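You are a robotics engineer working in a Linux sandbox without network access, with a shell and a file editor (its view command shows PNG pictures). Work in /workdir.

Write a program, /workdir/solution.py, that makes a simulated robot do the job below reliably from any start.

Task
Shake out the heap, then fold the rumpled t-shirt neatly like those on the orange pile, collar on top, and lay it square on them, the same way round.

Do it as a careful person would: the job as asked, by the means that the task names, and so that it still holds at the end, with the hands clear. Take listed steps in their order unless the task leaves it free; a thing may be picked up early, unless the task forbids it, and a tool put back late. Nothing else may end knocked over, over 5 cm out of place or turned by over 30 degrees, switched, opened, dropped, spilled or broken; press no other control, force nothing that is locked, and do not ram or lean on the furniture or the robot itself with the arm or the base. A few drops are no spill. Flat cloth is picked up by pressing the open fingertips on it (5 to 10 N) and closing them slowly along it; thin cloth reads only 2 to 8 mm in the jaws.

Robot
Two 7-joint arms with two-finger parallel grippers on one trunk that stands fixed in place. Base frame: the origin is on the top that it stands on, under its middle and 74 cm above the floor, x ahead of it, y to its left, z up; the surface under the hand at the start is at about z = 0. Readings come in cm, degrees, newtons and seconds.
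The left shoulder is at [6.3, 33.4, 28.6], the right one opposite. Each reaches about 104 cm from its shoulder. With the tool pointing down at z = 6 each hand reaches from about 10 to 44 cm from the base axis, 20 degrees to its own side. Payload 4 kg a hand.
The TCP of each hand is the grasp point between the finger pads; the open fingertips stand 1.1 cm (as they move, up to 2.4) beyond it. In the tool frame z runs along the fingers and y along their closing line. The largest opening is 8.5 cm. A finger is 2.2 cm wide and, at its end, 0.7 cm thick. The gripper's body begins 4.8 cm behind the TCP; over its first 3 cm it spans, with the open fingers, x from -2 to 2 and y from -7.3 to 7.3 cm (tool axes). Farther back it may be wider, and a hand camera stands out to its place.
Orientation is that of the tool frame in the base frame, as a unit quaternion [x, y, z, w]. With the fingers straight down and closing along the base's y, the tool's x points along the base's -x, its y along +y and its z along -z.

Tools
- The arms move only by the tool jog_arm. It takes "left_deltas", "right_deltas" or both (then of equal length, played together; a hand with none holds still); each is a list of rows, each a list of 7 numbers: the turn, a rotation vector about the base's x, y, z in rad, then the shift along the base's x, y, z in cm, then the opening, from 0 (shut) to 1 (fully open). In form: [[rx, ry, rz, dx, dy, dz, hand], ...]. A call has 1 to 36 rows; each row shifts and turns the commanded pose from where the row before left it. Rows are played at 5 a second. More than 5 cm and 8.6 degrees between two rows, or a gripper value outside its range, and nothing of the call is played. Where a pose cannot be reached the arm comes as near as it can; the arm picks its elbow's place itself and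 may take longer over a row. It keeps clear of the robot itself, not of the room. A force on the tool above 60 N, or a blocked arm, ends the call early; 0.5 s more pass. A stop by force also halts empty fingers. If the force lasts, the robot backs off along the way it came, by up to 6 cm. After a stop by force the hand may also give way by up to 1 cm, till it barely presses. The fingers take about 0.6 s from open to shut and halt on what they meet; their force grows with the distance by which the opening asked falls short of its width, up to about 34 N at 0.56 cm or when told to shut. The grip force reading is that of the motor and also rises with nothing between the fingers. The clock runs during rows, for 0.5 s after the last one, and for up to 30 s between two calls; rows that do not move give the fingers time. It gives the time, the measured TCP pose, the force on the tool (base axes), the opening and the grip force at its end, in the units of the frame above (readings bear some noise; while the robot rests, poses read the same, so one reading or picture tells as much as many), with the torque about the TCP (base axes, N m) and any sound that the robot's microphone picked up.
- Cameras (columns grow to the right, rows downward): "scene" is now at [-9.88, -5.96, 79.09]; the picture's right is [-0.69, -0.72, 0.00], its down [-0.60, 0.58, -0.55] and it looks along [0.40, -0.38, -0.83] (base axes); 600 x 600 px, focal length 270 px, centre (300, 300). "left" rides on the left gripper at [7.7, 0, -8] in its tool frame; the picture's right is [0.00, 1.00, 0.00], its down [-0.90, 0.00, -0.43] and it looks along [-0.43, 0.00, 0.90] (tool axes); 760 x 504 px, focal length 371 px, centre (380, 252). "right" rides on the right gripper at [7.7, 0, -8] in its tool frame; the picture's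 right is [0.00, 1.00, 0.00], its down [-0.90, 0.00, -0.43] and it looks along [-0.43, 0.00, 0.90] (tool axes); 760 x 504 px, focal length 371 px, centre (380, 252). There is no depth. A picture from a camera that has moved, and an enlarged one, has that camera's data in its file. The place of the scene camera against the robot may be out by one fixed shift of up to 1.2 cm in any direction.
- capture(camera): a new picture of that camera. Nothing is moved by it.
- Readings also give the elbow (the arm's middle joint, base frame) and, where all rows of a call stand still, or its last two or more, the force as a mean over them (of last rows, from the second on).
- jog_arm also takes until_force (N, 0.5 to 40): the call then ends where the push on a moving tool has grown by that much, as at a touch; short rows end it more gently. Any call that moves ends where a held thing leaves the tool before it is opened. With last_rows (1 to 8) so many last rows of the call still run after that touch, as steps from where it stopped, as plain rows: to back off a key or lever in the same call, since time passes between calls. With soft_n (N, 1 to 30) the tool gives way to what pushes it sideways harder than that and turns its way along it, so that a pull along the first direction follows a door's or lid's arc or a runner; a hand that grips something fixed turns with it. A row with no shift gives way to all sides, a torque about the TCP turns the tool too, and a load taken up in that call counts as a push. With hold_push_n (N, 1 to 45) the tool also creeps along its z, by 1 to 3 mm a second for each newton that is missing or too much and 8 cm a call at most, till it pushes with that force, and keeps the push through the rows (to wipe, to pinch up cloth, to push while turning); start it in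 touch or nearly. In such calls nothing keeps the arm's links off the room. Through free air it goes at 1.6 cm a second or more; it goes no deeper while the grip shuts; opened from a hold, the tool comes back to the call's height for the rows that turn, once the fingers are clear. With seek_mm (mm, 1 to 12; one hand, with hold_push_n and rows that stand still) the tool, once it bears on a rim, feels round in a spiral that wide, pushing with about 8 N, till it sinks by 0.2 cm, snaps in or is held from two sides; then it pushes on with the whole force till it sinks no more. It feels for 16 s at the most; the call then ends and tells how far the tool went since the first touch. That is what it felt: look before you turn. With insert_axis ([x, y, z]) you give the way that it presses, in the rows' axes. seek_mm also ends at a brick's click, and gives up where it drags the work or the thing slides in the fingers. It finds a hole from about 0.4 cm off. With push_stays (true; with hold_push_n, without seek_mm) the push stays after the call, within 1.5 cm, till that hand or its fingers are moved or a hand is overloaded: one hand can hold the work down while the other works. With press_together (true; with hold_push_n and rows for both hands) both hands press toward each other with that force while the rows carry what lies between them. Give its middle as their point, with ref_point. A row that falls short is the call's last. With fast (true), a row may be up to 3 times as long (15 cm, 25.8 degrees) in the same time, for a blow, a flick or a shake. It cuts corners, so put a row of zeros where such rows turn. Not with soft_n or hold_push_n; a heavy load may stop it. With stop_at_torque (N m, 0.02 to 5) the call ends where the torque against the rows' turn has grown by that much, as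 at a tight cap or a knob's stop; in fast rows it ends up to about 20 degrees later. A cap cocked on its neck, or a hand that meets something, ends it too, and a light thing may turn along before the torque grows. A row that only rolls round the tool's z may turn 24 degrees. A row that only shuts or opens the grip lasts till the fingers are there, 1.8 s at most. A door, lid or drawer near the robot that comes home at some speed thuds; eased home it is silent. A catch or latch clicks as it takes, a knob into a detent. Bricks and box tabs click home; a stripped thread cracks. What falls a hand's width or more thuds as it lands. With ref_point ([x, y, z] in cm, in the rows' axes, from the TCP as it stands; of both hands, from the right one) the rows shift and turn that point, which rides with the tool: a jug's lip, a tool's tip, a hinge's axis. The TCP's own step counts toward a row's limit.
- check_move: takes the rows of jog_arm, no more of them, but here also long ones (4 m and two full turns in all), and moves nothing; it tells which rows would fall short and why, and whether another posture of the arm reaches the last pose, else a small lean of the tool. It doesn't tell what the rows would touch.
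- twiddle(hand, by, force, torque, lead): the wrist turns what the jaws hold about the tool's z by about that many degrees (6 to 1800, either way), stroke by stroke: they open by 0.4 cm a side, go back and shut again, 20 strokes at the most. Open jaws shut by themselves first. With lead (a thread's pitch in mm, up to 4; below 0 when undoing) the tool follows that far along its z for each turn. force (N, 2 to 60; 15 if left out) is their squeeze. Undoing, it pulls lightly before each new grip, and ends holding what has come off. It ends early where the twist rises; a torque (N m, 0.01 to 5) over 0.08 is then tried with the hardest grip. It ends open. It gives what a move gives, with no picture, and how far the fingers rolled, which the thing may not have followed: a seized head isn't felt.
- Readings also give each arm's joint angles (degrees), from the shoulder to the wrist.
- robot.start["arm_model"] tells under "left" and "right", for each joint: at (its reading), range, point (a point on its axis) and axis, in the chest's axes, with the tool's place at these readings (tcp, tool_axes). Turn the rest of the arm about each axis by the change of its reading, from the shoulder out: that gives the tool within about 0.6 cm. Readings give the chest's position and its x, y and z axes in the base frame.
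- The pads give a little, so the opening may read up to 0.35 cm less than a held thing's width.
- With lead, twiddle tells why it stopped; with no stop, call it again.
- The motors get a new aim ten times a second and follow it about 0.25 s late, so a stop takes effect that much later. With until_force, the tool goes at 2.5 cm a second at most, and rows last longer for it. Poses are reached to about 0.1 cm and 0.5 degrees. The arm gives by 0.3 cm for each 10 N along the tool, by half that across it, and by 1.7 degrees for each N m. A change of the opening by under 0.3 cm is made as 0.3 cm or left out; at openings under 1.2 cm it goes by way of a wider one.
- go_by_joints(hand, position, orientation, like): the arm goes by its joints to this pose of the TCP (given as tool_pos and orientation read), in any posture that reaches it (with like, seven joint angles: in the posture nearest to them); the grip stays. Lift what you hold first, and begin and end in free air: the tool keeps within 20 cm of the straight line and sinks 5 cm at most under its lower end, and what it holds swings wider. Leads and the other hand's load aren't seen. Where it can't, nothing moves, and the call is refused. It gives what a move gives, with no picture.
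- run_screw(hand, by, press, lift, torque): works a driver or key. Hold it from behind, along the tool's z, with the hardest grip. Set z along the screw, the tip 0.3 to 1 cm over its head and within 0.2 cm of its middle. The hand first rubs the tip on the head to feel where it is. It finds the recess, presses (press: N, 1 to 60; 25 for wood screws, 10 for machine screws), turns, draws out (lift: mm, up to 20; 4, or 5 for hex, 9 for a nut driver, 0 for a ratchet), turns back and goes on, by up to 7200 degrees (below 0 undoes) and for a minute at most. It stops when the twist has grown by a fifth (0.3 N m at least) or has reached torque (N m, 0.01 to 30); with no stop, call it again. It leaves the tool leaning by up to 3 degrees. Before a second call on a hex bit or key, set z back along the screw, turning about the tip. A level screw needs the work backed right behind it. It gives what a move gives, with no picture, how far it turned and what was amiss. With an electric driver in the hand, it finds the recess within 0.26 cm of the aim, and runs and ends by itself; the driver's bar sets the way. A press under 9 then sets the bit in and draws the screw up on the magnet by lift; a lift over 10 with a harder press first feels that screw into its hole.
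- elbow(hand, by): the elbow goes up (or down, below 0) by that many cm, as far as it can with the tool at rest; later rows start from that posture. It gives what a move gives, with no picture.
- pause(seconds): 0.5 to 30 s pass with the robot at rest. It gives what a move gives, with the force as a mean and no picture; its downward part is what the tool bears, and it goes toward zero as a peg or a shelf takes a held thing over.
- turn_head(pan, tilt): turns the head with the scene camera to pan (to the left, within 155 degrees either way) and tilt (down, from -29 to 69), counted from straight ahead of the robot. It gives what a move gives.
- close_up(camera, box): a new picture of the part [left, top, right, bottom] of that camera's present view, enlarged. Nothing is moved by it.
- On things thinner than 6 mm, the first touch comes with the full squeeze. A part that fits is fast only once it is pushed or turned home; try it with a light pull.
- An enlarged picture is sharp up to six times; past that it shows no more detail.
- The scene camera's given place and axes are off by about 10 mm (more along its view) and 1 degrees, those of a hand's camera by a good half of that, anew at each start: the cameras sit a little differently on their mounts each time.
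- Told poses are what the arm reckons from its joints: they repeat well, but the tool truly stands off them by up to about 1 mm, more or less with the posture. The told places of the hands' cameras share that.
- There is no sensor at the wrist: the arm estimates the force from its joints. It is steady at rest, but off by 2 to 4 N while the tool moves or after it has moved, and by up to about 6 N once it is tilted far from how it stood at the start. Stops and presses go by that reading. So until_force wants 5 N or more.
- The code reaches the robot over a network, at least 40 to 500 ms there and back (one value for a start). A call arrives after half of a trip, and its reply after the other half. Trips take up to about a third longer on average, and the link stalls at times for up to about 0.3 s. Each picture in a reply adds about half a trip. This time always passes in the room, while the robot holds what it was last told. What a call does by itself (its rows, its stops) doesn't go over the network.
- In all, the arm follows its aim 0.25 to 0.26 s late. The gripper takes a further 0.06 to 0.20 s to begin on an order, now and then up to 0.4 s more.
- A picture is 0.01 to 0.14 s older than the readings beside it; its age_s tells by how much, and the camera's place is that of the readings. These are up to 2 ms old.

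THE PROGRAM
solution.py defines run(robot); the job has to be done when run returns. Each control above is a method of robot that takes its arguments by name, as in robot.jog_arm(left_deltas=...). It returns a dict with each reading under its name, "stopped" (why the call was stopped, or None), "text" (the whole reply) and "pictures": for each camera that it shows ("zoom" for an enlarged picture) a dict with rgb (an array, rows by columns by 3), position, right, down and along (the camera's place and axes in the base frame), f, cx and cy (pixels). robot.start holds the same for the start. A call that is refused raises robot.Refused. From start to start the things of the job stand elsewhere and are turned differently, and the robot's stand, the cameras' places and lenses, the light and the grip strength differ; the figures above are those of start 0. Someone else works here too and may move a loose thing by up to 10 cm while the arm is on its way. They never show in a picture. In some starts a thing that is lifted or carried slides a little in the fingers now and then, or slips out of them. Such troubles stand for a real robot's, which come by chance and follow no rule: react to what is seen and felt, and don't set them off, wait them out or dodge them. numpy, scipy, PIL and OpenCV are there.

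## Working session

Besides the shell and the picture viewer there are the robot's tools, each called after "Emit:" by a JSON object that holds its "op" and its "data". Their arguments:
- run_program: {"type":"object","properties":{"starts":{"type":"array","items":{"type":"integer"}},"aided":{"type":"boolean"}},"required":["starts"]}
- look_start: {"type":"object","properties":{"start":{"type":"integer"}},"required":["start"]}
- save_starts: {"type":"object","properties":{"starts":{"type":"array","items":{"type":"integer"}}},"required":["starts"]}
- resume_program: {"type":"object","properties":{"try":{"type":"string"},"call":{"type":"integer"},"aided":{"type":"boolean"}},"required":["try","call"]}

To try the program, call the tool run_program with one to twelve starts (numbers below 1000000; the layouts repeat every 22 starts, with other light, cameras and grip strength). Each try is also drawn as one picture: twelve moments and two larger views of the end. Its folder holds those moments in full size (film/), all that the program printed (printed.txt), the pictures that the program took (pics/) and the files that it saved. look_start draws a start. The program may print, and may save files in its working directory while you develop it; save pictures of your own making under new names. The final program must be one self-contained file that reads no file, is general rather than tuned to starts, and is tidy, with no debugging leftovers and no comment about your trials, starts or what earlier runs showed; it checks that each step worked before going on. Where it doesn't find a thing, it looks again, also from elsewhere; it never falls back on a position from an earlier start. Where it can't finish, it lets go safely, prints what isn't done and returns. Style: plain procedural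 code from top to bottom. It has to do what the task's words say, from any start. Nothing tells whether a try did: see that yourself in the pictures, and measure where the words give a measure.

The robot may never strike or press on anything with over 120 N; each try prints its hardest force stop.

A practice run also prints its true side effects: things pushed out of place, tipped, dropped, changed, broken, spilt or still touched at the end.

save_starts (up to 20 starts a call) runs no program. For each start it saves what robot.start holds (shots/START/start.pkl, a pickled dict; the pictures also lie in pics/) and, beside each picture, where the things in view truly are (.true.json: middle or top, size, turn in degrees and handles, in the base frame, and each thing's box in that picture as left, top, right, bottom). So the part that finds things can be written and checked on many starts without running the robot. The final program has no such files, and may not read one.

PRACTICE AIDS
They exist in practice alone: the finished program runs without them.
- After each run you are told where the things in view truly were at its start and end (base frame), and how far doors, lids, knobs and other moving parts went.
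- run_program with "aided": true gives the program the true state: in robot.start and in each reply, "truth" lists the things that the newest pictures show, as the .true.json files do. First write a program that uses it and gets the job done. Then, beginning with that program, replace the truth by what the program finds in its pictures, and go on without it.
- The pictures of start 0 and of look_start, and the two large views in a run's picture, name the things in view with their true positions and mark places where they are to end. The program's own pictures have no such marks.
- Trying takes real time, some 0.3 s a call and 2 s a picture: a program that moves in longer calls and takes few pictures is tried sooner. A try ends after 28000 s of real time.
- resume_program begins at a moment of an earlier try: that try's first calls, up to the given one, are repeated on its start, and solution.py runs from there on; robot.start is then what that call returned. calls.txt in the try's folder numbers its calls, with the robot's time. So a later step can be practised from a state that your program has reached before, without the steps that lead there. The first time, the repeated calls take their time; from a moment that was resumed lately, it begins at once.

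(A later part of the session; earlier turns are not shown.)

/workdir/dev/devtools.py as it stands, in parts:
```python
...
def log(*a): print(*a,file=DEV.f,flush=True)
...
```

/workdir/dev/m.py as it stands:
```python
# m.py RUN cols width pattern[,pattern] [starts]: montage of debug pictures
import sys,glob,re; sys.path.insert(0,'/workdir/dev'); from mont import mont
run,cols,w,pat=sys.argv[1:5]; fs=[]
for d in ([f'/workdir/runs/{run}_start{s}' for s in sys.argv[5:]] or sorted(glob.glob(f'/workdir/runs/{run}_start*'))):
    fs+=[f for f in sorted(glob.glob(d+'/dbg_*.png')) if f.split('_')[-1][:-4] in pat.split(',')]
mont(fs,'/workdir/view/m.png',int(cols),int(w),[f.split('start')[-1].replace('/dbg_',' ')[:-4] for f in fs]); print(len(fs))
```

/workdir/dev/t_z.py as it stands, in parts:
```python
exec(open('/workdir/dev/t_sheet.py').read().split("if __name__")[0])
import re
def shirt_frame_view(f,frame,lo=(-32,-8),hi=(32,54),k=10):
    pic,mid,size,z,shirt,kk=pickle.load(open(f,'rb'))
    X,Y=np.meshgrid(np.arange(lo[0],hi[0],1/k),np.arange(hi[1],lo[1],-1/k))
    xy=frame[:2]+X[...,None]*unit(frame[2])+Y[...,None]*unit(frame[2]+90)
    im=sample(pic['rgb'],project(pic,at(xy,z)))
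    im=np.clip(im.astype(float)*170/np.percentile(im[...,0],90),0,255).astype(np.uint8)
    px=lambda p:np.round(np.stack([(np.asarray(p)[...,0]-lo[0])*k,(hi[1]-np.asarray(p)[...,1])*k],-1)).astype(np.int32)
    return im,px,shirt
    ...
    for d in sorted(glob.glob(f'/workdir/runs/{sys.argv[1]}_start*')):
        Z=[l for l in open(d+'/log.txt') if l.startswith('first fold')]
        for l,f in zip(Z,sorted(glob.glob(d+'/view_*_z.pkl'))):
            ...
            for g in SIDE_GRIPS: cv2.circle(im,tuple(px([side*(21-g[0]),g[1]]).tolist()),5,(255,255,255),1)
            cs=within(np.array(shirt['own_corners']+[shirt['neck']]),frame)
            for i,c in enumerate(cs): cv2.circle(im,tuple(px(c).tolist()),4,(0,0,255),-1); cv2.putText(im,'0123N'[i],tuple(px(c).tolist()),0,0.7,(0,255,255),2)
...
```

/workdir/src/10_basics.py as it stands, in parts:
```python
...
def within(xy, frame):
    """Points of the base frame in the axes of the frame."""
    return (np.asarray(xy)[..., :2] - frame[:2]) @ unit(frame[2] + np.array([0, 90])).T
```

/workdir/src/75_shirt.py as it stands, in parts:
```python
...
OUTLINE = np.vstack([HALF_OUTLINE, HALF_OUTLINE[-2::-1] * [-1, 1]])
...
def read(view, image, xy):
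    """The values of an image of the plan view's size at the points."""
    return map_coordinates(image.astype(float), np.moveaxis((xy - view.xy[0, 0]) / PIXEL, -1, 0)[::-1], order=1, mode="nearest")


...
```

View /workdir/view/m.png

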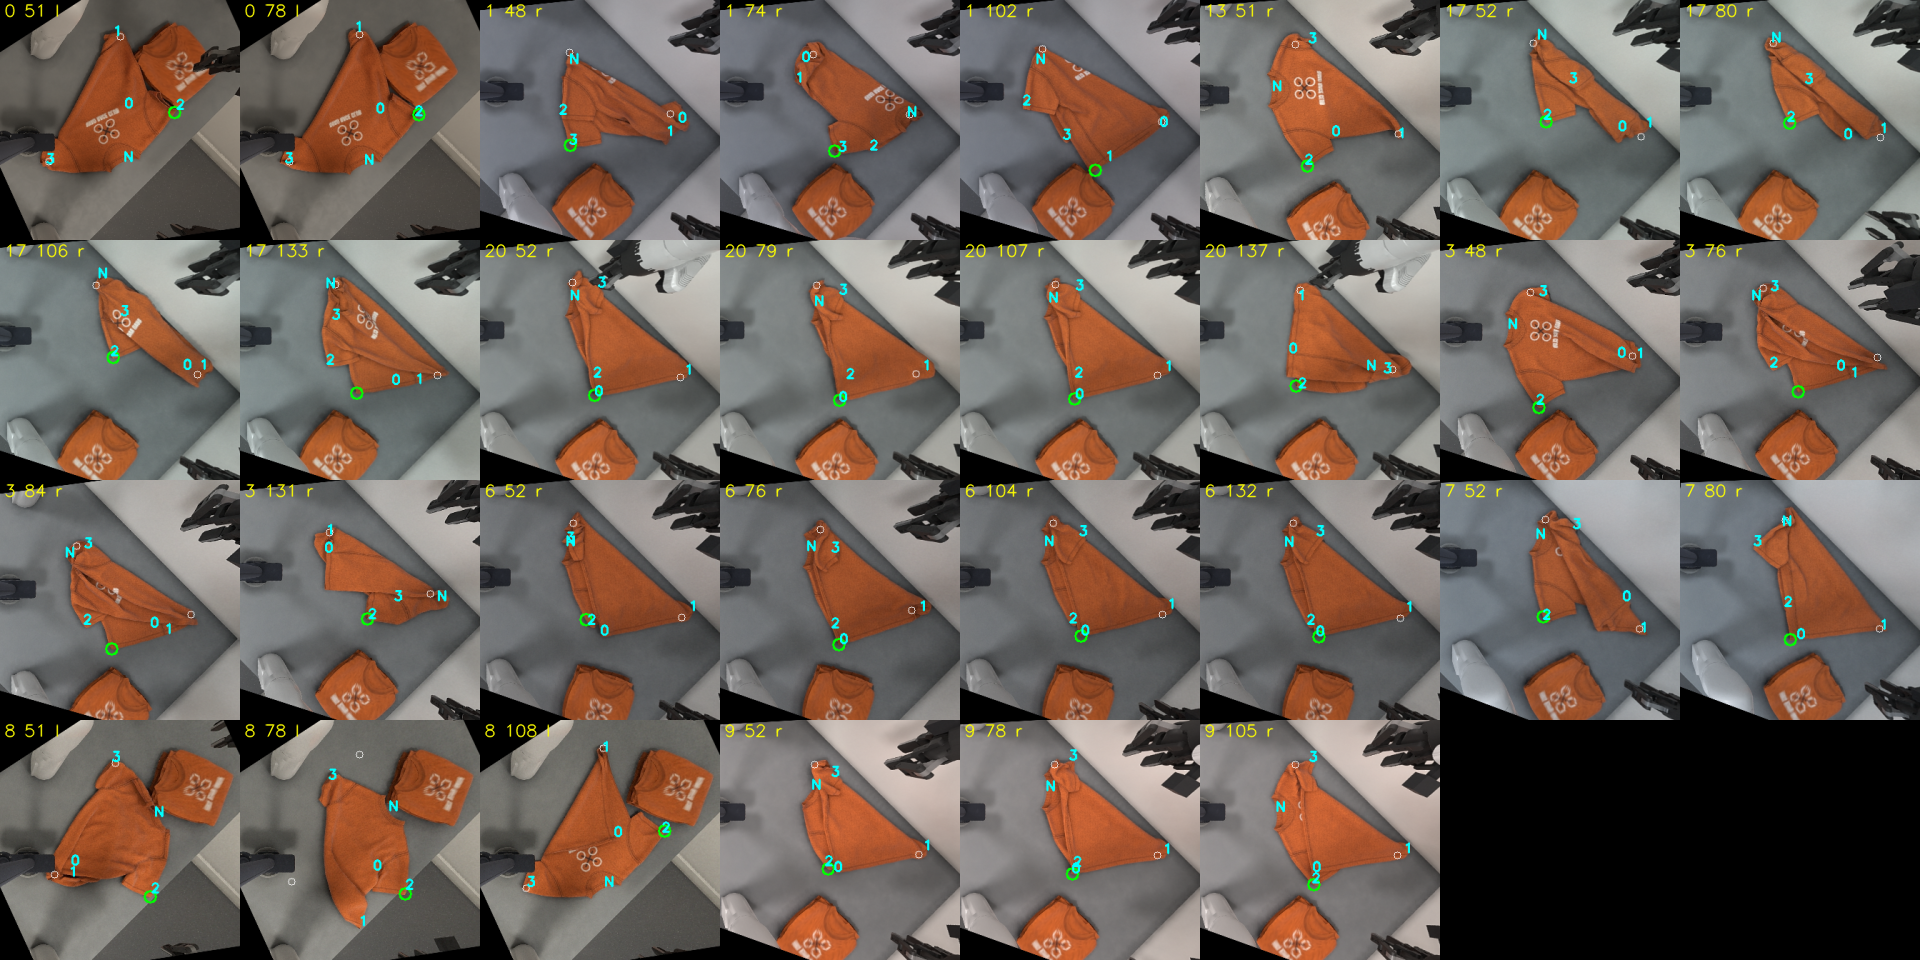

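Emit:
{"op": "run_program", "data": {"starts": [0,1,2,3,5,6,7,8,9,13,17,20], "aided": true}}

```text
start 0: the program ran to its end; ended at 314 s after 139 calls; force stops 0; side effects: none; picture: runs/015_start0/film.png
truly, at the start (base frame, cm): orange club t-shirt middle [36.0, -47.5, 3.5], its own corners (two of the hem, then the upper outer ends) [[42.5, -42.9, 0.2], [37.7, -49.0, 0.1], [28.6, -40.8, 0.1], [45.2, -49.5, 0.3]], the middle of its top edge [25.5, -49.1, 0.2], 17% lying open; folded orange t-shirt middle [49.7, -25.7, 3.1], turned 142.0 degrees; folded orange t-shirt middle [49.5, -27.3, 1.0], turned 139.0 degrees
truly, at the end (base frame, cm): orange club t-shirt middle [55.6, -23.2, 5.9], its own corners (two of the hem, then the upper outer ends) [[40.4, -29.3, 5.8], [47.0, -10.7, 6.7], [59.4, -19.5, 9.9], [58.2, -22.2, 7.2]], the middle of its top edge [59.7, -15.3, 3.3], 29% lying open; folded orange t-shirt middle [49.7, -25.7, 3.1], turned 142.0 degrees; folded orange t-shirt middle [49.5, -27.3, 1.0], turned 139.0 degrees

start 1: the program ran to its end; ended at 306 s after 138 calls; force stops 0; side effects: none; picture: runs/015_start1/film.png
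truly, at the start (base frame, cm): orange club t-shirt middle [52.2, 8.1, 3.5], its own corners (two of the hem, then the upper outer ends) [[46.7, 14.0, 0.2], [53.4, 10.0, 0.1], [46.4, -0.1, 0.1], [53.0, 17.5, 0.3]], the middle of its top edge [55.1, -2.1, 0.2], 17% lying open; folded orange t-shirt middle [32.7, 38.8, 3.1], turned -131.0 degrees; folded orange t-shirt middle [34.1, 38.5, 1.0], turned -133.0 degrees
truly, at the end (base frame, cm): orange club t-shirt middle [36.2, 5.0, 0.7], its own corners (two of the hem, then the upper outer ends) [[65.9, 10.9, 1.6], [35.4, 18.1, 1.5], [21.9, -13.8, 2.3], [34.4, 27.3, 4.7]], the middle of its top edge [17.9, 6.7, 0.2], 60% lying open; folded orange t-shirt middle [32.7, 38.8, 3.1], turned -131.0 degrees; folded orange t-shirt middle [34.1, 38.5, 1.0], turned -133.0 degrees

start 2: the program ran to its end; ended at 320 s after 140 calls; force stops 0; side effects: none; picture: runs/015_start2/film.png
truly, at the start (base frame, cm): orange club t-shirt middle [57.6, 15.0, 3.5], its own corners (two of the hem, then the upper outer ends) [[51.5, 20.2, 0.2], [58.6, 17.1, 0.1], [52.9, 6.1, 0.1], [57.2, 24.4, 0.3]], the middle of its top edge [61.8, 5.2, 0.2], 17% lying open; folded orange t-shirt middle [37.1, 38.1, 3.1], turned -140.0 degrees; folded orange t-shirt middle [37.7, 37.3, 1.0], turned -142.0 degrees
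truly, at the end (base frame, cm): orange club t-shirt middle [44.0, 6.2, 0.7], its own corners (two of the hem, then the upper outer ends) [[72.8, 15.5, 1.4], [40.4, 18.7, 1.2], [31.5, -18.7, 2.3], [40.6, 27.4, 5.2]], the middle of its top edge [26.1, 5.6, 0.2], 62% lying open; folded orange t-shirt middle [37.1, 38.1, 3.1], turned -140.0 degrees; folded orange t-shirt middle [37.7, 37.3, 1.0], turned -142.0 degrees

start 3: the program ran to its end; ended at 267 s after 113 calls; force stops 0; side effects: none; picture: runs/015_start3/film.png
truly, at the start (base frame, cm): orange club t-shirt middle [53.3, 9.1, 3.5], its own corners (two of the hem, then the upper outer ends) [[49.1, 16.0, 0.2], [54.9, 10.8, 0.1], [46.2, 2.1, 0.1], [55.8, 18.2, 0.3]], the middle of its top edge [54.3, -1.4, 0.2], 17% lying open; folded orange t-shirt middle [34.2, 40.8, 3.1], turned -130.0 degrees; folded orange t-shirt middle [35.7, 40.5, 1.0], turned -132.0 degrees
truly, at the end (base frame, cm): orange club t-shirt middle [40.7, 4.1, 0.7], its own corners (two of the hem, then the upper outer ends) [[47.9, 13.7, 0.2], [66.8, 9.7, 0.6], [33.8, 25.3, 2.9], [30.9, -18.1, 1.4]], the middle of its top edge [19.8, 2.5, 0.2], 63% lying open; folded orange t-shirt middle [33.0, 40.8, 3.1], turned -135.0 degrees; folded orange t-shirt middle [35.7, 40.5, 1.0], turned -132.0 degrees

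start 5: the program ran to its end; ended at 295 s after 130 calls; force stops 0; side effects: none; picture: runs/015_start5/film.png
truly, at the start (base frame, cm): orange club t-shirt middle [56.9, 15.3, 3.5], its own corners (two of the hem, then the upper outer ends) [[52.3, 21.9, 0.2], [58.4, 17.0, 0.1], [50.0, 8.0, 0.1], [59.0, 24.5, 0.3]], the middle of its top edge [58.3, 4.7, 0.2], 17% lying open; folded orange t-shirt middle [39.1, 48.3, 3.1], turned -134.0 degrees; folded orange t-shirt middle [40.0, 48.0, 1.0], turned -137.0 degrees
truly, at the end (base frame, cm): orange club t-shirt middle [46.7, 5.9, 0.6], its own corners (two of the hem, then the upper outer ends) [[43.7, 17.4, 1.0], [74.9, 14.9, 1.3], [45.5, 29.7, 1.6], [29.9, -19.6, 1.8]], the middle of its top edge [29.3, 6.8, 0.2], 63% lying open; folded orange t-shirt middle [39.1, 48.3, 3.1], turned -134.0 degrees; folded orange t-shirt middle [40.0, 48.0, 1.0], turned -137.0 degrees
Starting over: the shirt's tip was not caught.

start 6: the program ran to its end; ended at 272 s after 119 calls; force stops 0; side effects: none; picture: runs/015_start6/film.png
truly, at the start (base frame, cm): orange club t-shirt middle [54.9, 16.0, 3.5], its own corners (two of the hem, then the upper outer ends) [[51.4, 23.2, 0.2], [56.7, 17.5, 0.1], [47.1, 9.8, 0.1], [58.4, 24.8, 0.3]], the middle of its top edge [54.8, 5.4, 0.2], 17% lying open; folded orange t-shirt middle [38.2, 43.5, 3.1], turned -159.0 degrees; folded orange t-shirt middle [39.2, 43.1, 1.0], turned -162.0 degrees
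truly, at the end (base frame, cm): orange club t-shirt middle [34.8, 2.6, 1.1], its own corners (two of the hem, then the upper outer ends) [[47.0, -16.3, 3.1], [40.9, -16.4, 0.2], [30.8, 15.6, 2.0], [24.6, 9.7, 1.6]], the middle of its top edge [21.8, 18.5, 0.2], 43% lying open; folded orange t-shirt middle [38.2, 43.5, 3.1], turned -159.0 degrees; folded orange t-shirt middle [39.2, 43.1, 1.0], turned -162.0 degrees
Trying again: no clear way for the hands.
Trying again: no clear way for the hands.
Starting over: no clear way for the hands.

start 7: the program ran to its end; ended at 378 s after 148 calls; force stops 0; side effects: none; picture: runs/015_start7/film.png
truly, at the start (base frame, cm): orange club t-shirt middle [62.7, 23.1, 3.5], its own corners (two of the hem, then the upper outer ends) [[57.7, 29.5, 0.2], [64.1, 25.0, 0.1], [56.3, 15.4, 0.1], [64.2, 32.5, 0.3]], the middle of its top edge [64.8, 12.7, 0.2], 18% lying open; folded orange t-shirt middle [38.9, 46.0, 3.1], turned -119.0 degrees; folded orange t-shirt middle [40.6, 46.3, 1.0], turned -121.0 degrees
truly, at the end (base frame, cm): orange club t-shirt middle [36.9, 42.9, 4.9], its own corners (two of the hem, then the upper outer ends) [[35.3, 35.6, 1.4], [21.1, 30.9, 0.3], [28.6, 51.7, 6.1], [46.6, 29.8, 1.4]], the middle of its top edge [28.6, 39.7, 6.4], 33% lying open; folded orange t-shirt middle [38.9, 46.0, 3.1], turned -119.0 degrees; folded orange t-shirt middle [40.6, 46.3, 1.0], turned -121.0 degrees

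start 8: the program ran to its end; ended at 317 s after 133 calls; force stops 0; side effects: none; picture: runs/015_start8/film.png
truly, at the start (base frame, cm): orange club t-shirt middle [32.1, -58.3, 3.5], its own corners (two of the hem, then the upper outer ends) [[37.8, -52.6, 0.2], [34.1, -59.4, 0.1], [23.7, -52.8, 0.1], [41.5, -58.7, 0.3]], the middle of its top edge [22.0, -61.5, 0.2], 17% lying open; folded orange t-shirt middle [54.9, -25.0, 3.1], turned 114.0 degrees; folded orange t-shirt middle [54.3, -25.8, 1.0], turned 111.0 degrees
truly, at the end (base frame, cm): orange club t-shirt middle [55.7, -18.0, 4.2], its own corners (two of the hem, then the upper outer ends) [[53.3, -38.7, 6.7], [41.8, -20.3, 5.6], [58.3, -10.8, 1.4], [55.3, -10.0, 2.8]], the middle of its top edge [52.7, -3.1, 0.2], 38% lying open; folded orange t-shirt middle [54.9, -25.0, 3.1], turned 114.0 degrees; folded orange t-shirt middle [54.3, -25.8, 1.0], turned 111.0 degrees

start 9: the program ran to its end; ended at 294 s after 114 calls; force stops 0; side effects: none; picture: runs/015_start9/film.png
truly, at the start (base frame, cm): orange club t-shirt middle [62.4, 25.8, 3.5], its own corners (two of the hem, then the upper outer ends) [[56.7, 31.5, 0.2], [63.6, 27.8, 0.1], [56.9, 17.4, 0.1], [62.8, 35.3, 0.3]], the middle of its top edge [65.7, 15.8, 0.2], 17% lying open; folded orange t-shirt middle [33.6, 43.2, 3.1], turned -130.0 degrees; folded orange t-shirt middle [35.0, 42.9, 1.0], turned -133.0 degrees
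truly, at the end (base frame, cm): orange club t-shirt middle [47.3, 6.5, 0.6], its own corners (two of the hem, then the upper outer ends) [[44.1, 14.9, 1.2], [74.5, 14.6, 0.3], [45.2, 31.3, 1.3], [32.8, -18.2, 1.1]], the middle of its top edge [29.3, 8.4, 0.2], 66% lying open; folded orange t-shirt middle [33.6, 43.2, 3.1], turned -130.0 degrees; folded orange t-shirt middle [35.0, 42.9, 1.0], turned -133.0 degrees

start 13: the program ran to its end; ended at 325 s after 121 calls; force stops 0; side effects: none; picture: runs/015_start13/film.png
truly, at the start (base frame, cm): orange club t-shirt middle [65.5, 22.8, 3.5], its own corners (two of the hem, then the upper outer ends) [[62.1, 30.2, 0.2], [67.3, 24.3, 0.1], [57.4, 16.8, 0.1], [69.1, 31.5, 0.3]], the middle of its top edge [65.1, 12.2, 0.2], 17% lying open; folded orange t-shirt middle [42.2, 43.3, 3.1], turned -122.0 degrees; folded orange t-shirt middle [43.9, 43.5, 1.0], turned -125.0 degrees
truly, at the end (base frame, cm): orange club t-shirt middle [37.8, 17.7, 1.1], its own corners (two of the hem, then the upper outer ends) [[62.5, 21.4, 1.7], [59.5, 13.4, 1.6], [21.2, 18.3, 1.9], [31.3, 11.7, 0.6]], the middle of its top edge [30.2, 17.8, 0.6], 45% lying open; folded orange t-shirt middle [42.2, 43.3, 3.1], turned -122.0 degrees; folded orange t-shirt middle [43.9, 43.5, 1.0], turned -125.0 degrees
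Trying again: no clear way for the hands.
Trying again: no clear way for the hands.
Starting over: no clear way for the hands.

start 17: the program ran to its end; ended at 383 s after 164 calls; force stops 0; side effects: none; picture: runs/015_start17/film.png
truly, at the start (base frame, cm): orange club t-shirt middle [53.7, 12.6, 3.5], its own corners (two of the hem, then the upper outer ends) [[47.5, 17.8, 0.2], [54.7, 14.6, 0.1], [48.9, 3.7, 0.1], [53.3, 22.0, 0.3]], the middle of its top edge [57.7, 2.8, 0.2], 17% lying open; folded orange t-shirt middle [31.6, 39.7, 3.1], turned -138.0 degrees; folded orange t-shirt middle [32.3, 39.1, 1.0], turned -141.0 degrees
truly, at the end (base frame, cm): orange club t-shirt middle [32.0, 39.5, 6.4], its own corners (two of the hem, then the upper outer ends) [[46.5, 36.1, 6.7], [31.8, 39.0, 6.6], [37.4, 37.8, 7.2], [31.7, 36.8, 4.8]], the middle of its top edge [36.7, 28.8, 4.2], 25% lying open; folded orange t-shirt middle [31.1, 40.6, 3.1], turned -143.0 degrees; folded orange t-shirt middle [31.4, 39.6, 1.0], turned -146.0 degrees
Starting over: the first fold has no straight edge.

start 20: the program ran to its end; ended at 386 s after 172 calls; force stops 0; side effects: none; picture: runs/015_start20/film.png
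truly, at the start (base frame, cm): orange club t-shirt middle [63.8, 25.9, 3.5], its own corners (two of the hem, then the upper outer ends) [[56.9, 30.2, 0.2], [64.5, 28.1, 0.1], [60.5, 16.5, 0.1], [62.0, 35.2, 0.3]], the middle of its top edge [69.4, 16.9, 0.2], 17% lying open; folded orange t-shirt middle [40.3, 44.4, 3.1], turned -127.0 degrees; folded orange t-shirt middle [41.9, 44.4, 1.0], turned -130.0 degrees
truly, at the end (base frame, cm): orange club t-shirt middle [38.6, 44.1, 6.4], its own corners (two of the hem, then the upper outer ends) [[46.1, 46.6, 4.4], [46.0, 30.6, 5.4], [37.8, 41.3, 8.6], [40.3, 40.8, 6.4]], the middle of its top edge [38.4, 35.0, 6.5], 24% lying open; folded orange t-shirt middle [40.3, 44.4, 3.1], turned -127.0 degrees; folded orange t-shirt middle [41.9, 44.4, 1.0], turned -130.0 degrees
Starting over: an arm would come too near something.
```

```bash
cd /workdir; python3 dev/sum.py 015 | cut -c1-1300; python3 dev/m.py 015 6 320 z,drawn,strip,packet,endclose 0 7 8 17 20
```

```text
0 (3383s) 0:! slant 0.2 P[.36] P[.44] st56.6/5.5 52:sheet 0.63 take inf P[.36] P[.24] st56.8/4.2 82:sheet 0.69 take 14.8 P[.44,.36] st43.0/5.6 96:Z 1 right 115 107:! open [-0.5 -0. ] 0.0 [17. 3.9] [27.5 38.1] 107:D [ P[.24,.4] 112:! drawn None 116:! strip [22.1 21.5] out 22.5 hem [-1.5 -1.6 -1.7 -1.9 -2.3 -2.6 -2.9] shoulders [45.1 45.6 45.6 44.8 44.5 44.9 43.7] 116:! halve 18 P[.24,.36] 125:! packet [21.7 23.7] 0.7 [10.8 10.8] 125:stack 14 P[.24,.52] 139:! done
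1 (3288s) 0:! slant 0.1 P[.52] P[.48] st46.3/3.9 49:sheet 2.32 take inf P[.28] P[.28] st54.3/1.9 79:sheet 0.75 take inf P[.41] P[.52] st51.6/3.5 108:sheet 1.15 take inf P[.28] P[.28] st54.2/3.8 138:sheet 0.81 take inf 138:! out of wall time
13 (3321s) 0:! slant 0.2 P[.45] P[.28] st51.5/4.4 52:sheet 2.41 take inf P[.28] P[.39] st43.8/4.1 77:sheet 1.17 take 21.2 P[.2,.36] st38.1/4.2 87:Z 1 left 120 97:! open [ 1. -0.] 4.0 [15.5 7.2] [22.5 43.6] 97:D [62.9 P[.28,.25] 102:! drawn array[1.9, 0. ], 10.0 106:! strip [19.6 20.5] out 20.7 hem [ 1.1 0.9 0.8 0.8 -0.7 -0.5 -1. ] shoulders [44.4 43.6 43.4 41.8 40.5 39.8 38.7] 106:! halve 30 109:F no clear way for the ha@ pinch 111:! strip [19.5 20.4] out 20.9 hem [ 1. 1. 0.7 0.9 -0.6 -0.7 -0.9] shoulders [44.3 43.5 43.2 41.9 40.4 39.9 38.6] 111:! halve 32 116:! strip [19.5 20.4] out 20.9 hem [ 1. 1. 0.7 0.9 -0.6 -0.6 -0.9] shoulders [44.3 43.5 43.2 41.9 40.4 39.9 38.6] 116:! halve 32 121:sheet 2.5 take inf 121:! out of wall time
17 (3581s) 0:! slant 0.1 P[.26] P[.49] st51.2/5.4 52:sheet 1.92 take inf P[.26] P[.33] st54.2/2.9 81:sheet 0.77 take 144.0 P[.33,.26] st40.7/3.3 94:Z -1 right 259 103:F the first fold has no s@ retried 105:sheet 1.04 take 21.0 P[.4,.4] st40.7/4.2 118:Z -1 left 118 127:! open [-1.2 0. ] -1.0 [15.2 0.7] [25.4 31.3] 127:D [ P[.4,.4] 134:! drawn array[3.6, 0. ], 5.5 139:! strip [18.1 20.1] out 21.7 hem [-2. -1.3 -1.4 -1.4 -1.5 -1.5 -1.5] shoulders [46.3 46.2 45.6 45.3 45.6 46.5 45.9] 139:! halve 51 P[.33,.17] 149:! packet [22.7 24.9] 0.9 [ 9.7 11.7] 149:stack 54 P[.59,.53] 164:! done
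2 (3312s) 0:! slant 0.2 P[.38] P[.35] st48.8/3.5 52:sheet 1.53 take inf P[.45] P[.29] st54.1/2.9 83:sheet 0.55 take inf P[.32] P[.38] st48.7/4.8 111:sheet 1.43 take inf P[.32] P[.29] st54.1/2.7 140:sheet 0.73 take inf 140:! out of wall time
20 (3846s) 0:! slant 0 P[.35] P[.53] st46.2/4.5 51:sheet 1.98 take inf P[.33] P[.28] 64:F an arm would come too n@ follow P[.25] P[.33] st56.7/3.6 114:sheet 0.7 take 13.4 P[.35,.35] st42.9/3.6 126:Z 1 right 100 135:! open [1.4 0. ] 2.0 [17.2 4. ] [25.8 37.9] 135:D [56.1 P[.28,.33] 140:! drawn array[0.4, 0. ], 1.5 144:! strip [19.7 20.7] out 21.9 hem [-0.7 -0.5 -0.5 -0.7 -1.3 -2.4 -2.1] shoulders [46.4 47.3 46.1 45. 44.5 44.6 43.3] 144:! halve 22 P[.25,.35] 154:! packet [21.9 25.1] 0.8 [ 9. 11.5] 154:stack 95 157:out of reach, approached as far as the arm P[.25,.47] 172:! done
3 (3005s) 0:! slant 0 P[.55] P[.32] st51.5/2.6 51:sheet 1.89 take inf P[.25] P[.29] st55.5/3.2 82:sheet 0.38 take inf P[.25] P[.44] st53.9/4.4 113:sheet 1.35 take inf 113:! out of wall time
5 (3039s) 0:! slant 0.1 26:F the shirt's tip was not@ hang_by_side P[.2] P[.36] st48.5/5.1 67:sheet 1.73 take inf P[.32] P[.36] st56.7/2.9 97:sheet 0.8 take inf P[.36] P[.28] st54.2/2.0 130:sheet 0.55 take inf 130:! out of wall time
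6 (2968s) 0:! slant 0.2 P[.44] P[.36] st53.9/6.8 52:sheet 1.47 take inf P[.32] P[.4] st56.6/4.6 83:sheet 0.66 take 34.4 P[.4,.36] st42.8/6.2 95:Z 1 right 173 104:! open [ 3.3 -0. ] 5.0 [8.6 6.4] [26.6 33.2] 104:D [54.1 P[.32,.65] 109:! drawn array[-8.5, 0.2], -15.0 113:! strip [15.3 20.8] out 21.7 hem [-4.2 -4.1 -5.2 -5.4 -5. -4.1 -2.9] shoulders [40.7 40.1 40. 40.2 40.4 41.1 40.8] 113:! halve 562 113:F no clear way for the ha@ pinch 115:! strip [15.2 20.9] out 21.7 hem [-4.2 -4.1 -5.2 -5.3 -5. -3.9 -2.9] shoulders [40.6 40.2 40. 40.2 40.4 41.1 41. ] 115:! halve 573 117:! strip [15.3 21. ] out 21.6 hem [-4.2 -4.2 -5.2 -5.3 -5. -3.9 -2.9] shoulders [40.6 40.1 40. 40.1 40.4 41.1 41. ] 117:! halve 561 119:sheet 2.27 take inf 119:! out of wall time
7 (3683s) 0:! slant 0 P[.52] P[.24] st54.0/4.0 57:sheet 2.32 take inf P[.28] P[.28] st56.6/3.7 87:sheet 0.56 take 75.0 P[.28,.28] st43.0/7.2 101:Z 1 left 192 107:out of reach, approached as far as the arm 108:out of reach, approached as far as the arm 111:! open [-4.7 0.1] -8.0 [14.8 0.8] [32.3 29.9] 111:D [60.9 P[.28,.4] 118:! drawn array[-5.1, 0.2], -8.4 123:! strip [17.3 24.6] out 32.3 hem [-0.5 0.9 2.2 3.1 4.2 5.3 6.4] shoulders [51.1 51.2 51.2 51.2 51.1 51. 50.6] 123:! halve 70 P[.32,.52] 132:! packet [25.7 24.4] 0.8 [10.8 9.2] 132:stack 139 P[.24,.6] 148:! done
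8 (3343s) 0:! slant 0.1 P[.4] P[.64] st48.7/6.1 52:sheet 1.56 take inf P[.24] P[.29] st51.4/2.6 79:sheet 0.78 take 39.3 P[.2,.2] st43.2/2.0 92:Z -1 right 141 101:! open [-2.4 0. ] -2.0 [20.7 3. ] [28.5 36.6] 101:D [ P[.48,.35] 106:! drawn array[-3.1, 0.1], -11.3 110:! strip [21. 21.9] out 24.0 hem [3.2 3.5 3.6 3.6 3.2 3.3 3.2] shoulders [50. 51.6 50.8 50.6 51.2 52.3 51.4] 110:! halve 20 P[.73,.33] 119:! packet [23.6 23.4] 0.9 [10. 11.6] 119:stack 11 P[.33,.33] 133:! done
9 (3141s) 0:! slant 0.1 P[.33] P[.35] st54.1/3.3 53:sheet 1.57 take inf P[.2] P[.33] st55.3/3.3 85:sheet 0.53 take inf P[.25] P[.4] st54.1/3.6 114:sheet 0.67 take inf 114:! out of wall time
26
```

View /workdir/view/m.png

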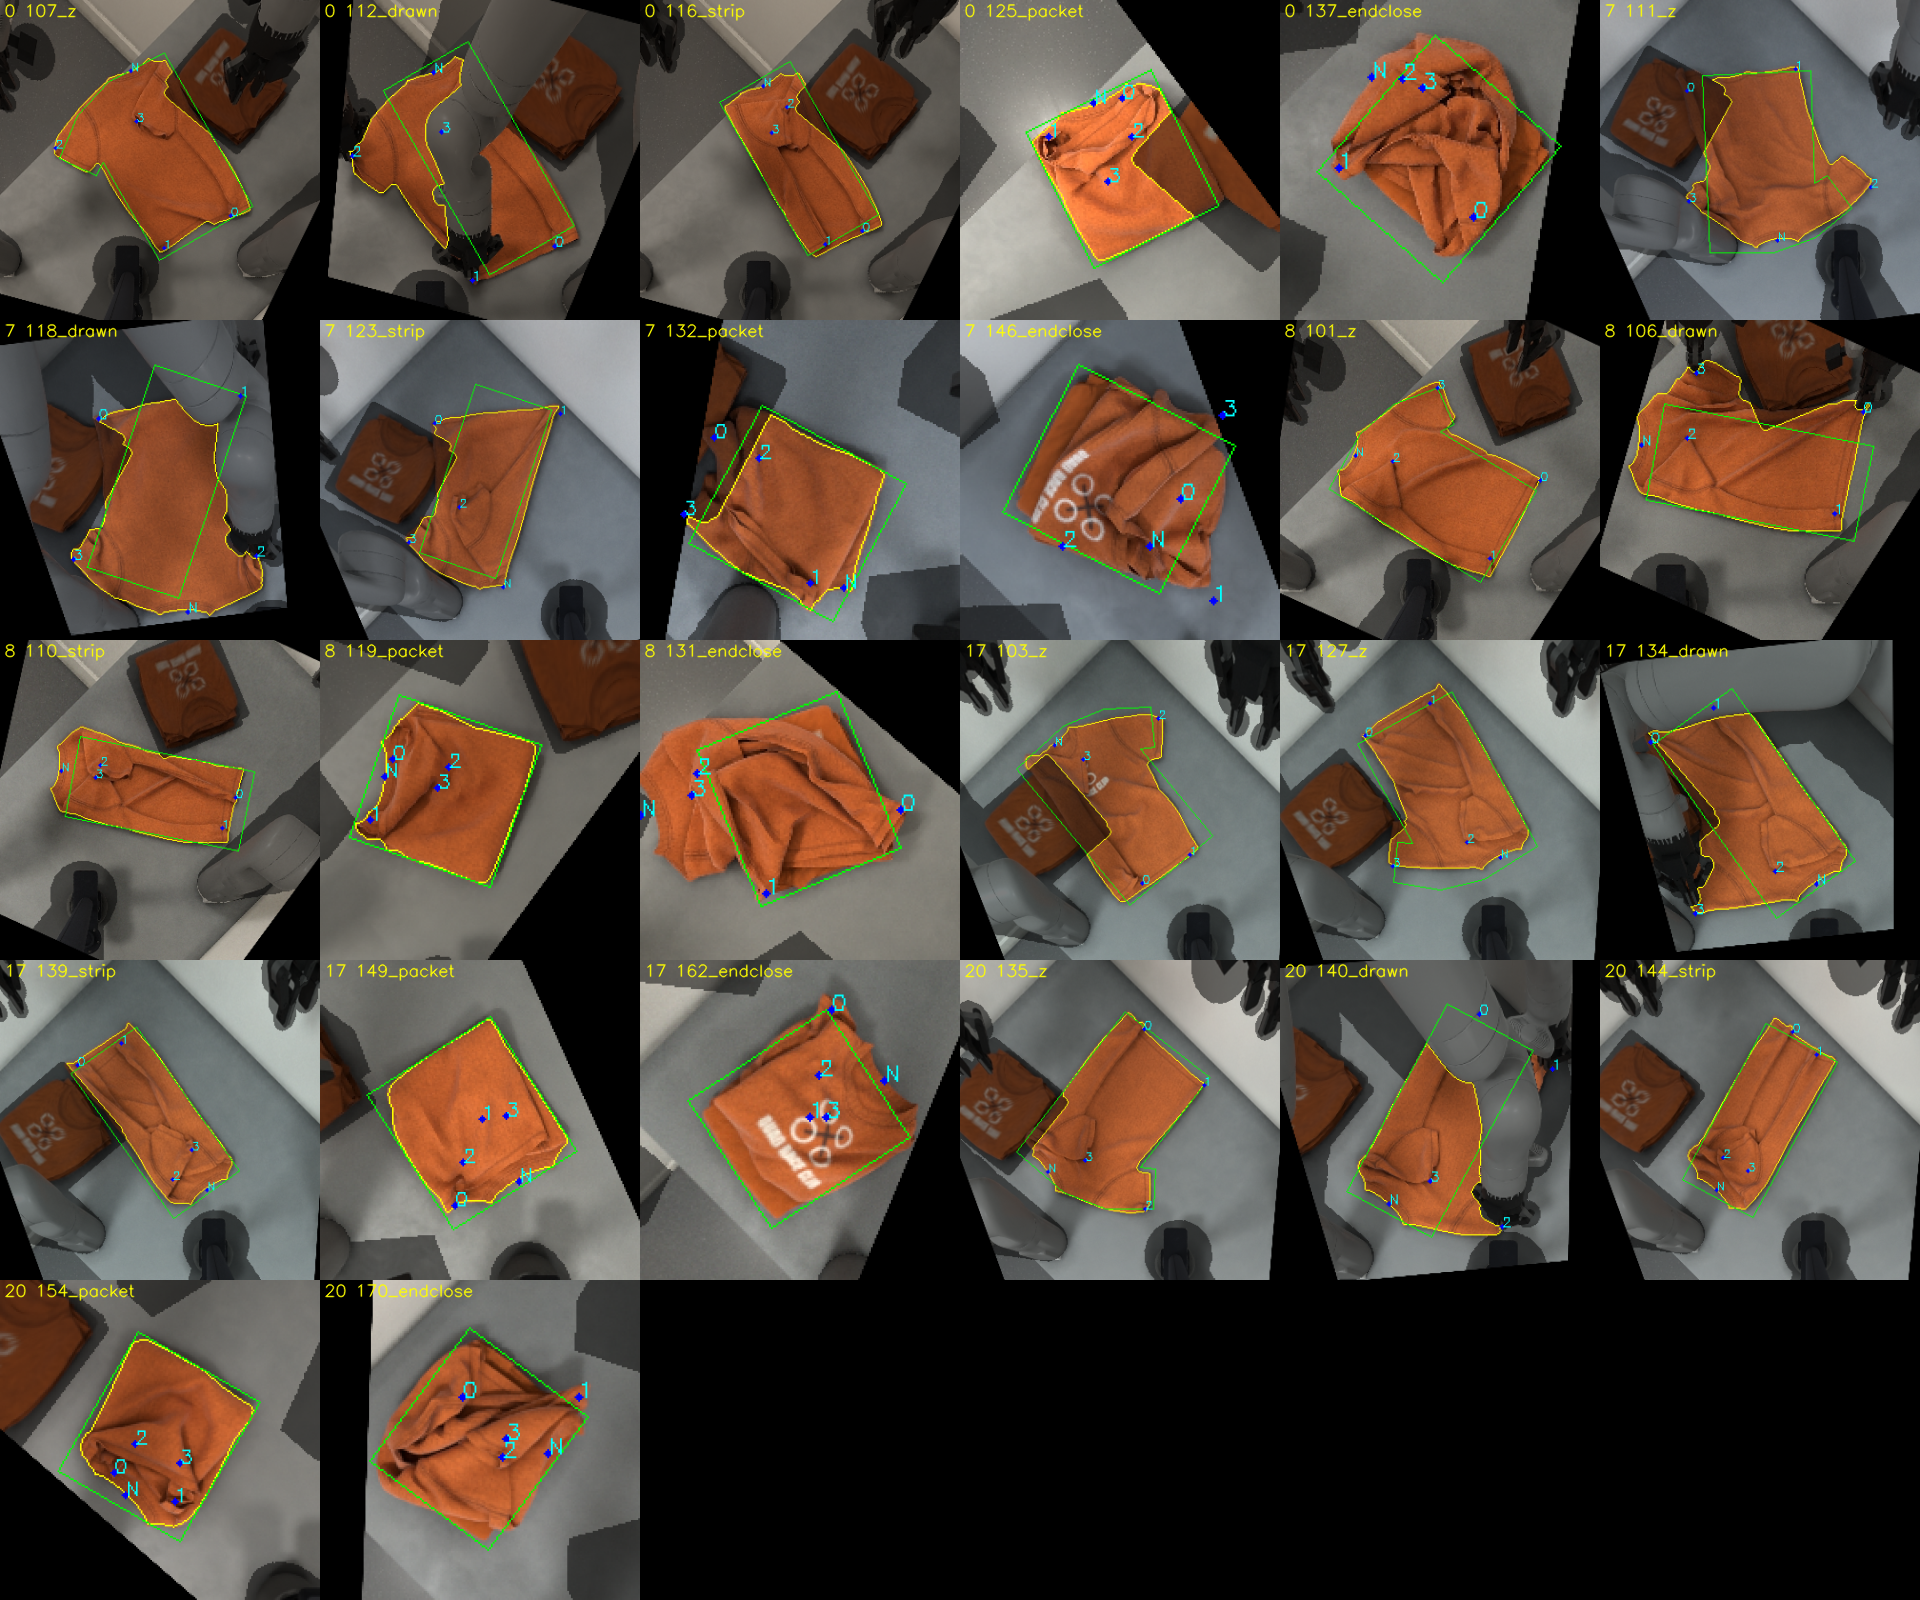

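```bash
cd /workdir; cat > dev/t_fr.py <<'EOF'
# t_fr.py RUN cols k name[,name] [starts]: views in their logged frames
exec(open('/workdir/dev/t_z.py').read().split("if __name__")[0])
run,cols,k,names=sys.argv[1:5]; ims=[];labs=[]
BOX=dict(z=((-32,-8),(32,54)),drawn=((-32,-8),(32,54)),strip=((-18,-8),(18,54)),packet=((-18,18),(18,54)))
for d in ([f'/workdir/runs/{run}_start{s}' for s in sys.argv[5:]] or sorted(glob.glob(f'/workdir/runs/{run}_start*'))):
    n=0; seen=set()
    for l in open(d+'/log.txt'):
        m=re.match(r'\[(\d+) ',l); n=int(m[1]) if m else n
        m=re.match(r'FRAME (\w+) \[(.*)\]',l)
        if m and m[1] in names.split(',') and (m[1],m[2]) not in seen:
            seen.add((m[1],m[2])); frame=np.array(m[2].split(),float); f=f'{d}/view_{n:03d}_{m[1]}.pkl'
            if not glob.glob(f): continue
            im,px,shirt=shirt_frame_view(f,frame,*BOX.get(m[1],BOX['packet']),int(k))
            for x in(-10.6,10.6): cv2.polylines(im,[px([[x,0],[x,46.5]])],True,(255,255,0),1)
            if m[1] in('z','drawn'): cv2.polylines(im,[px(OUTLINE)],True,(0,255,0),1)
            if shirt:
                for i,c in enumerate(within(np.array(shirt['own_corners']+[shirt['neck']]),frame)): cv2.circle(im,tuple(px(c).tolist()),3,(0,0,255),-1); cv2.putText(im,'0123N'[i],tuple(px(c).tolist()),0,0.6,(0,255,255),2)
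            cv2.putText(im,f"{d.split('start')[-1]} {n} {m[1]}",(3,18),0,0.6,(255,255,0),2); ims.append(im[...,::-1])
H=max(i.shape[0] for i in ims); W=max(i.shape[1] for i in ims); cols=int(cols)
out=np.zeros((-(-len(ims)//cols)*H,cols*W,3),np.uint8)
for j,i in enumerate(ims): out[j//cols*H:j//cols*H+i.shape[0],j%cols*W:j%cols*W+i.shape[1]]=i
cv2.imwrite('/workdir/view/m.png',out); print(out.shape)
EOF
python3 dev/t_fr.py 015 4 13 packet 0 8 17 20; cp view/m.png view/m1.png;  python3 dev/t_fr.py 015 6 9 strip 0 8 17 20 13 6; cp view/m.png view/m2.png; python3 dev/m.py 015 4 460 over,down 0 8 17 20
```

```text
8Traceback (most recent call last):
  File "/workdir/dev/t_fr.py", line 2, in <module>
    exec(open('/workdir/dev/t_z.py').read().split("if __name__")[0])
    ~~~~^^^^^^^^^^^^^^^^^^^^^^^^^^^^^^^^^^^^^^^^^^^^^^^^^^^^^^^^^^^^
  File "<string>", line 1
    exec(open('/workdir/dev/t_sheet.py').read().split("
                                                      ^
SyntaxError: unterminated string literal (detected at line 1)
Traceback (most recent call last):
  File "/workdir/dev/t_fr.py", line 2, in <module>
    exec(open('/workdir/dev/t_z.py').read().split("if __name__")[0])
    ~~~~^^^^^^^^^^^^^^^^^^^^^^^^^^^^^^^^^^^^^^^^^^^^^^^^^^^^^^^^^^^^
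  File "<string>", line 1
    exec(open('/workdir/dev/t_sheet.py').read().split("
                                                      ^
SyntaxError: unterminated string literal (detected at line 1)
```

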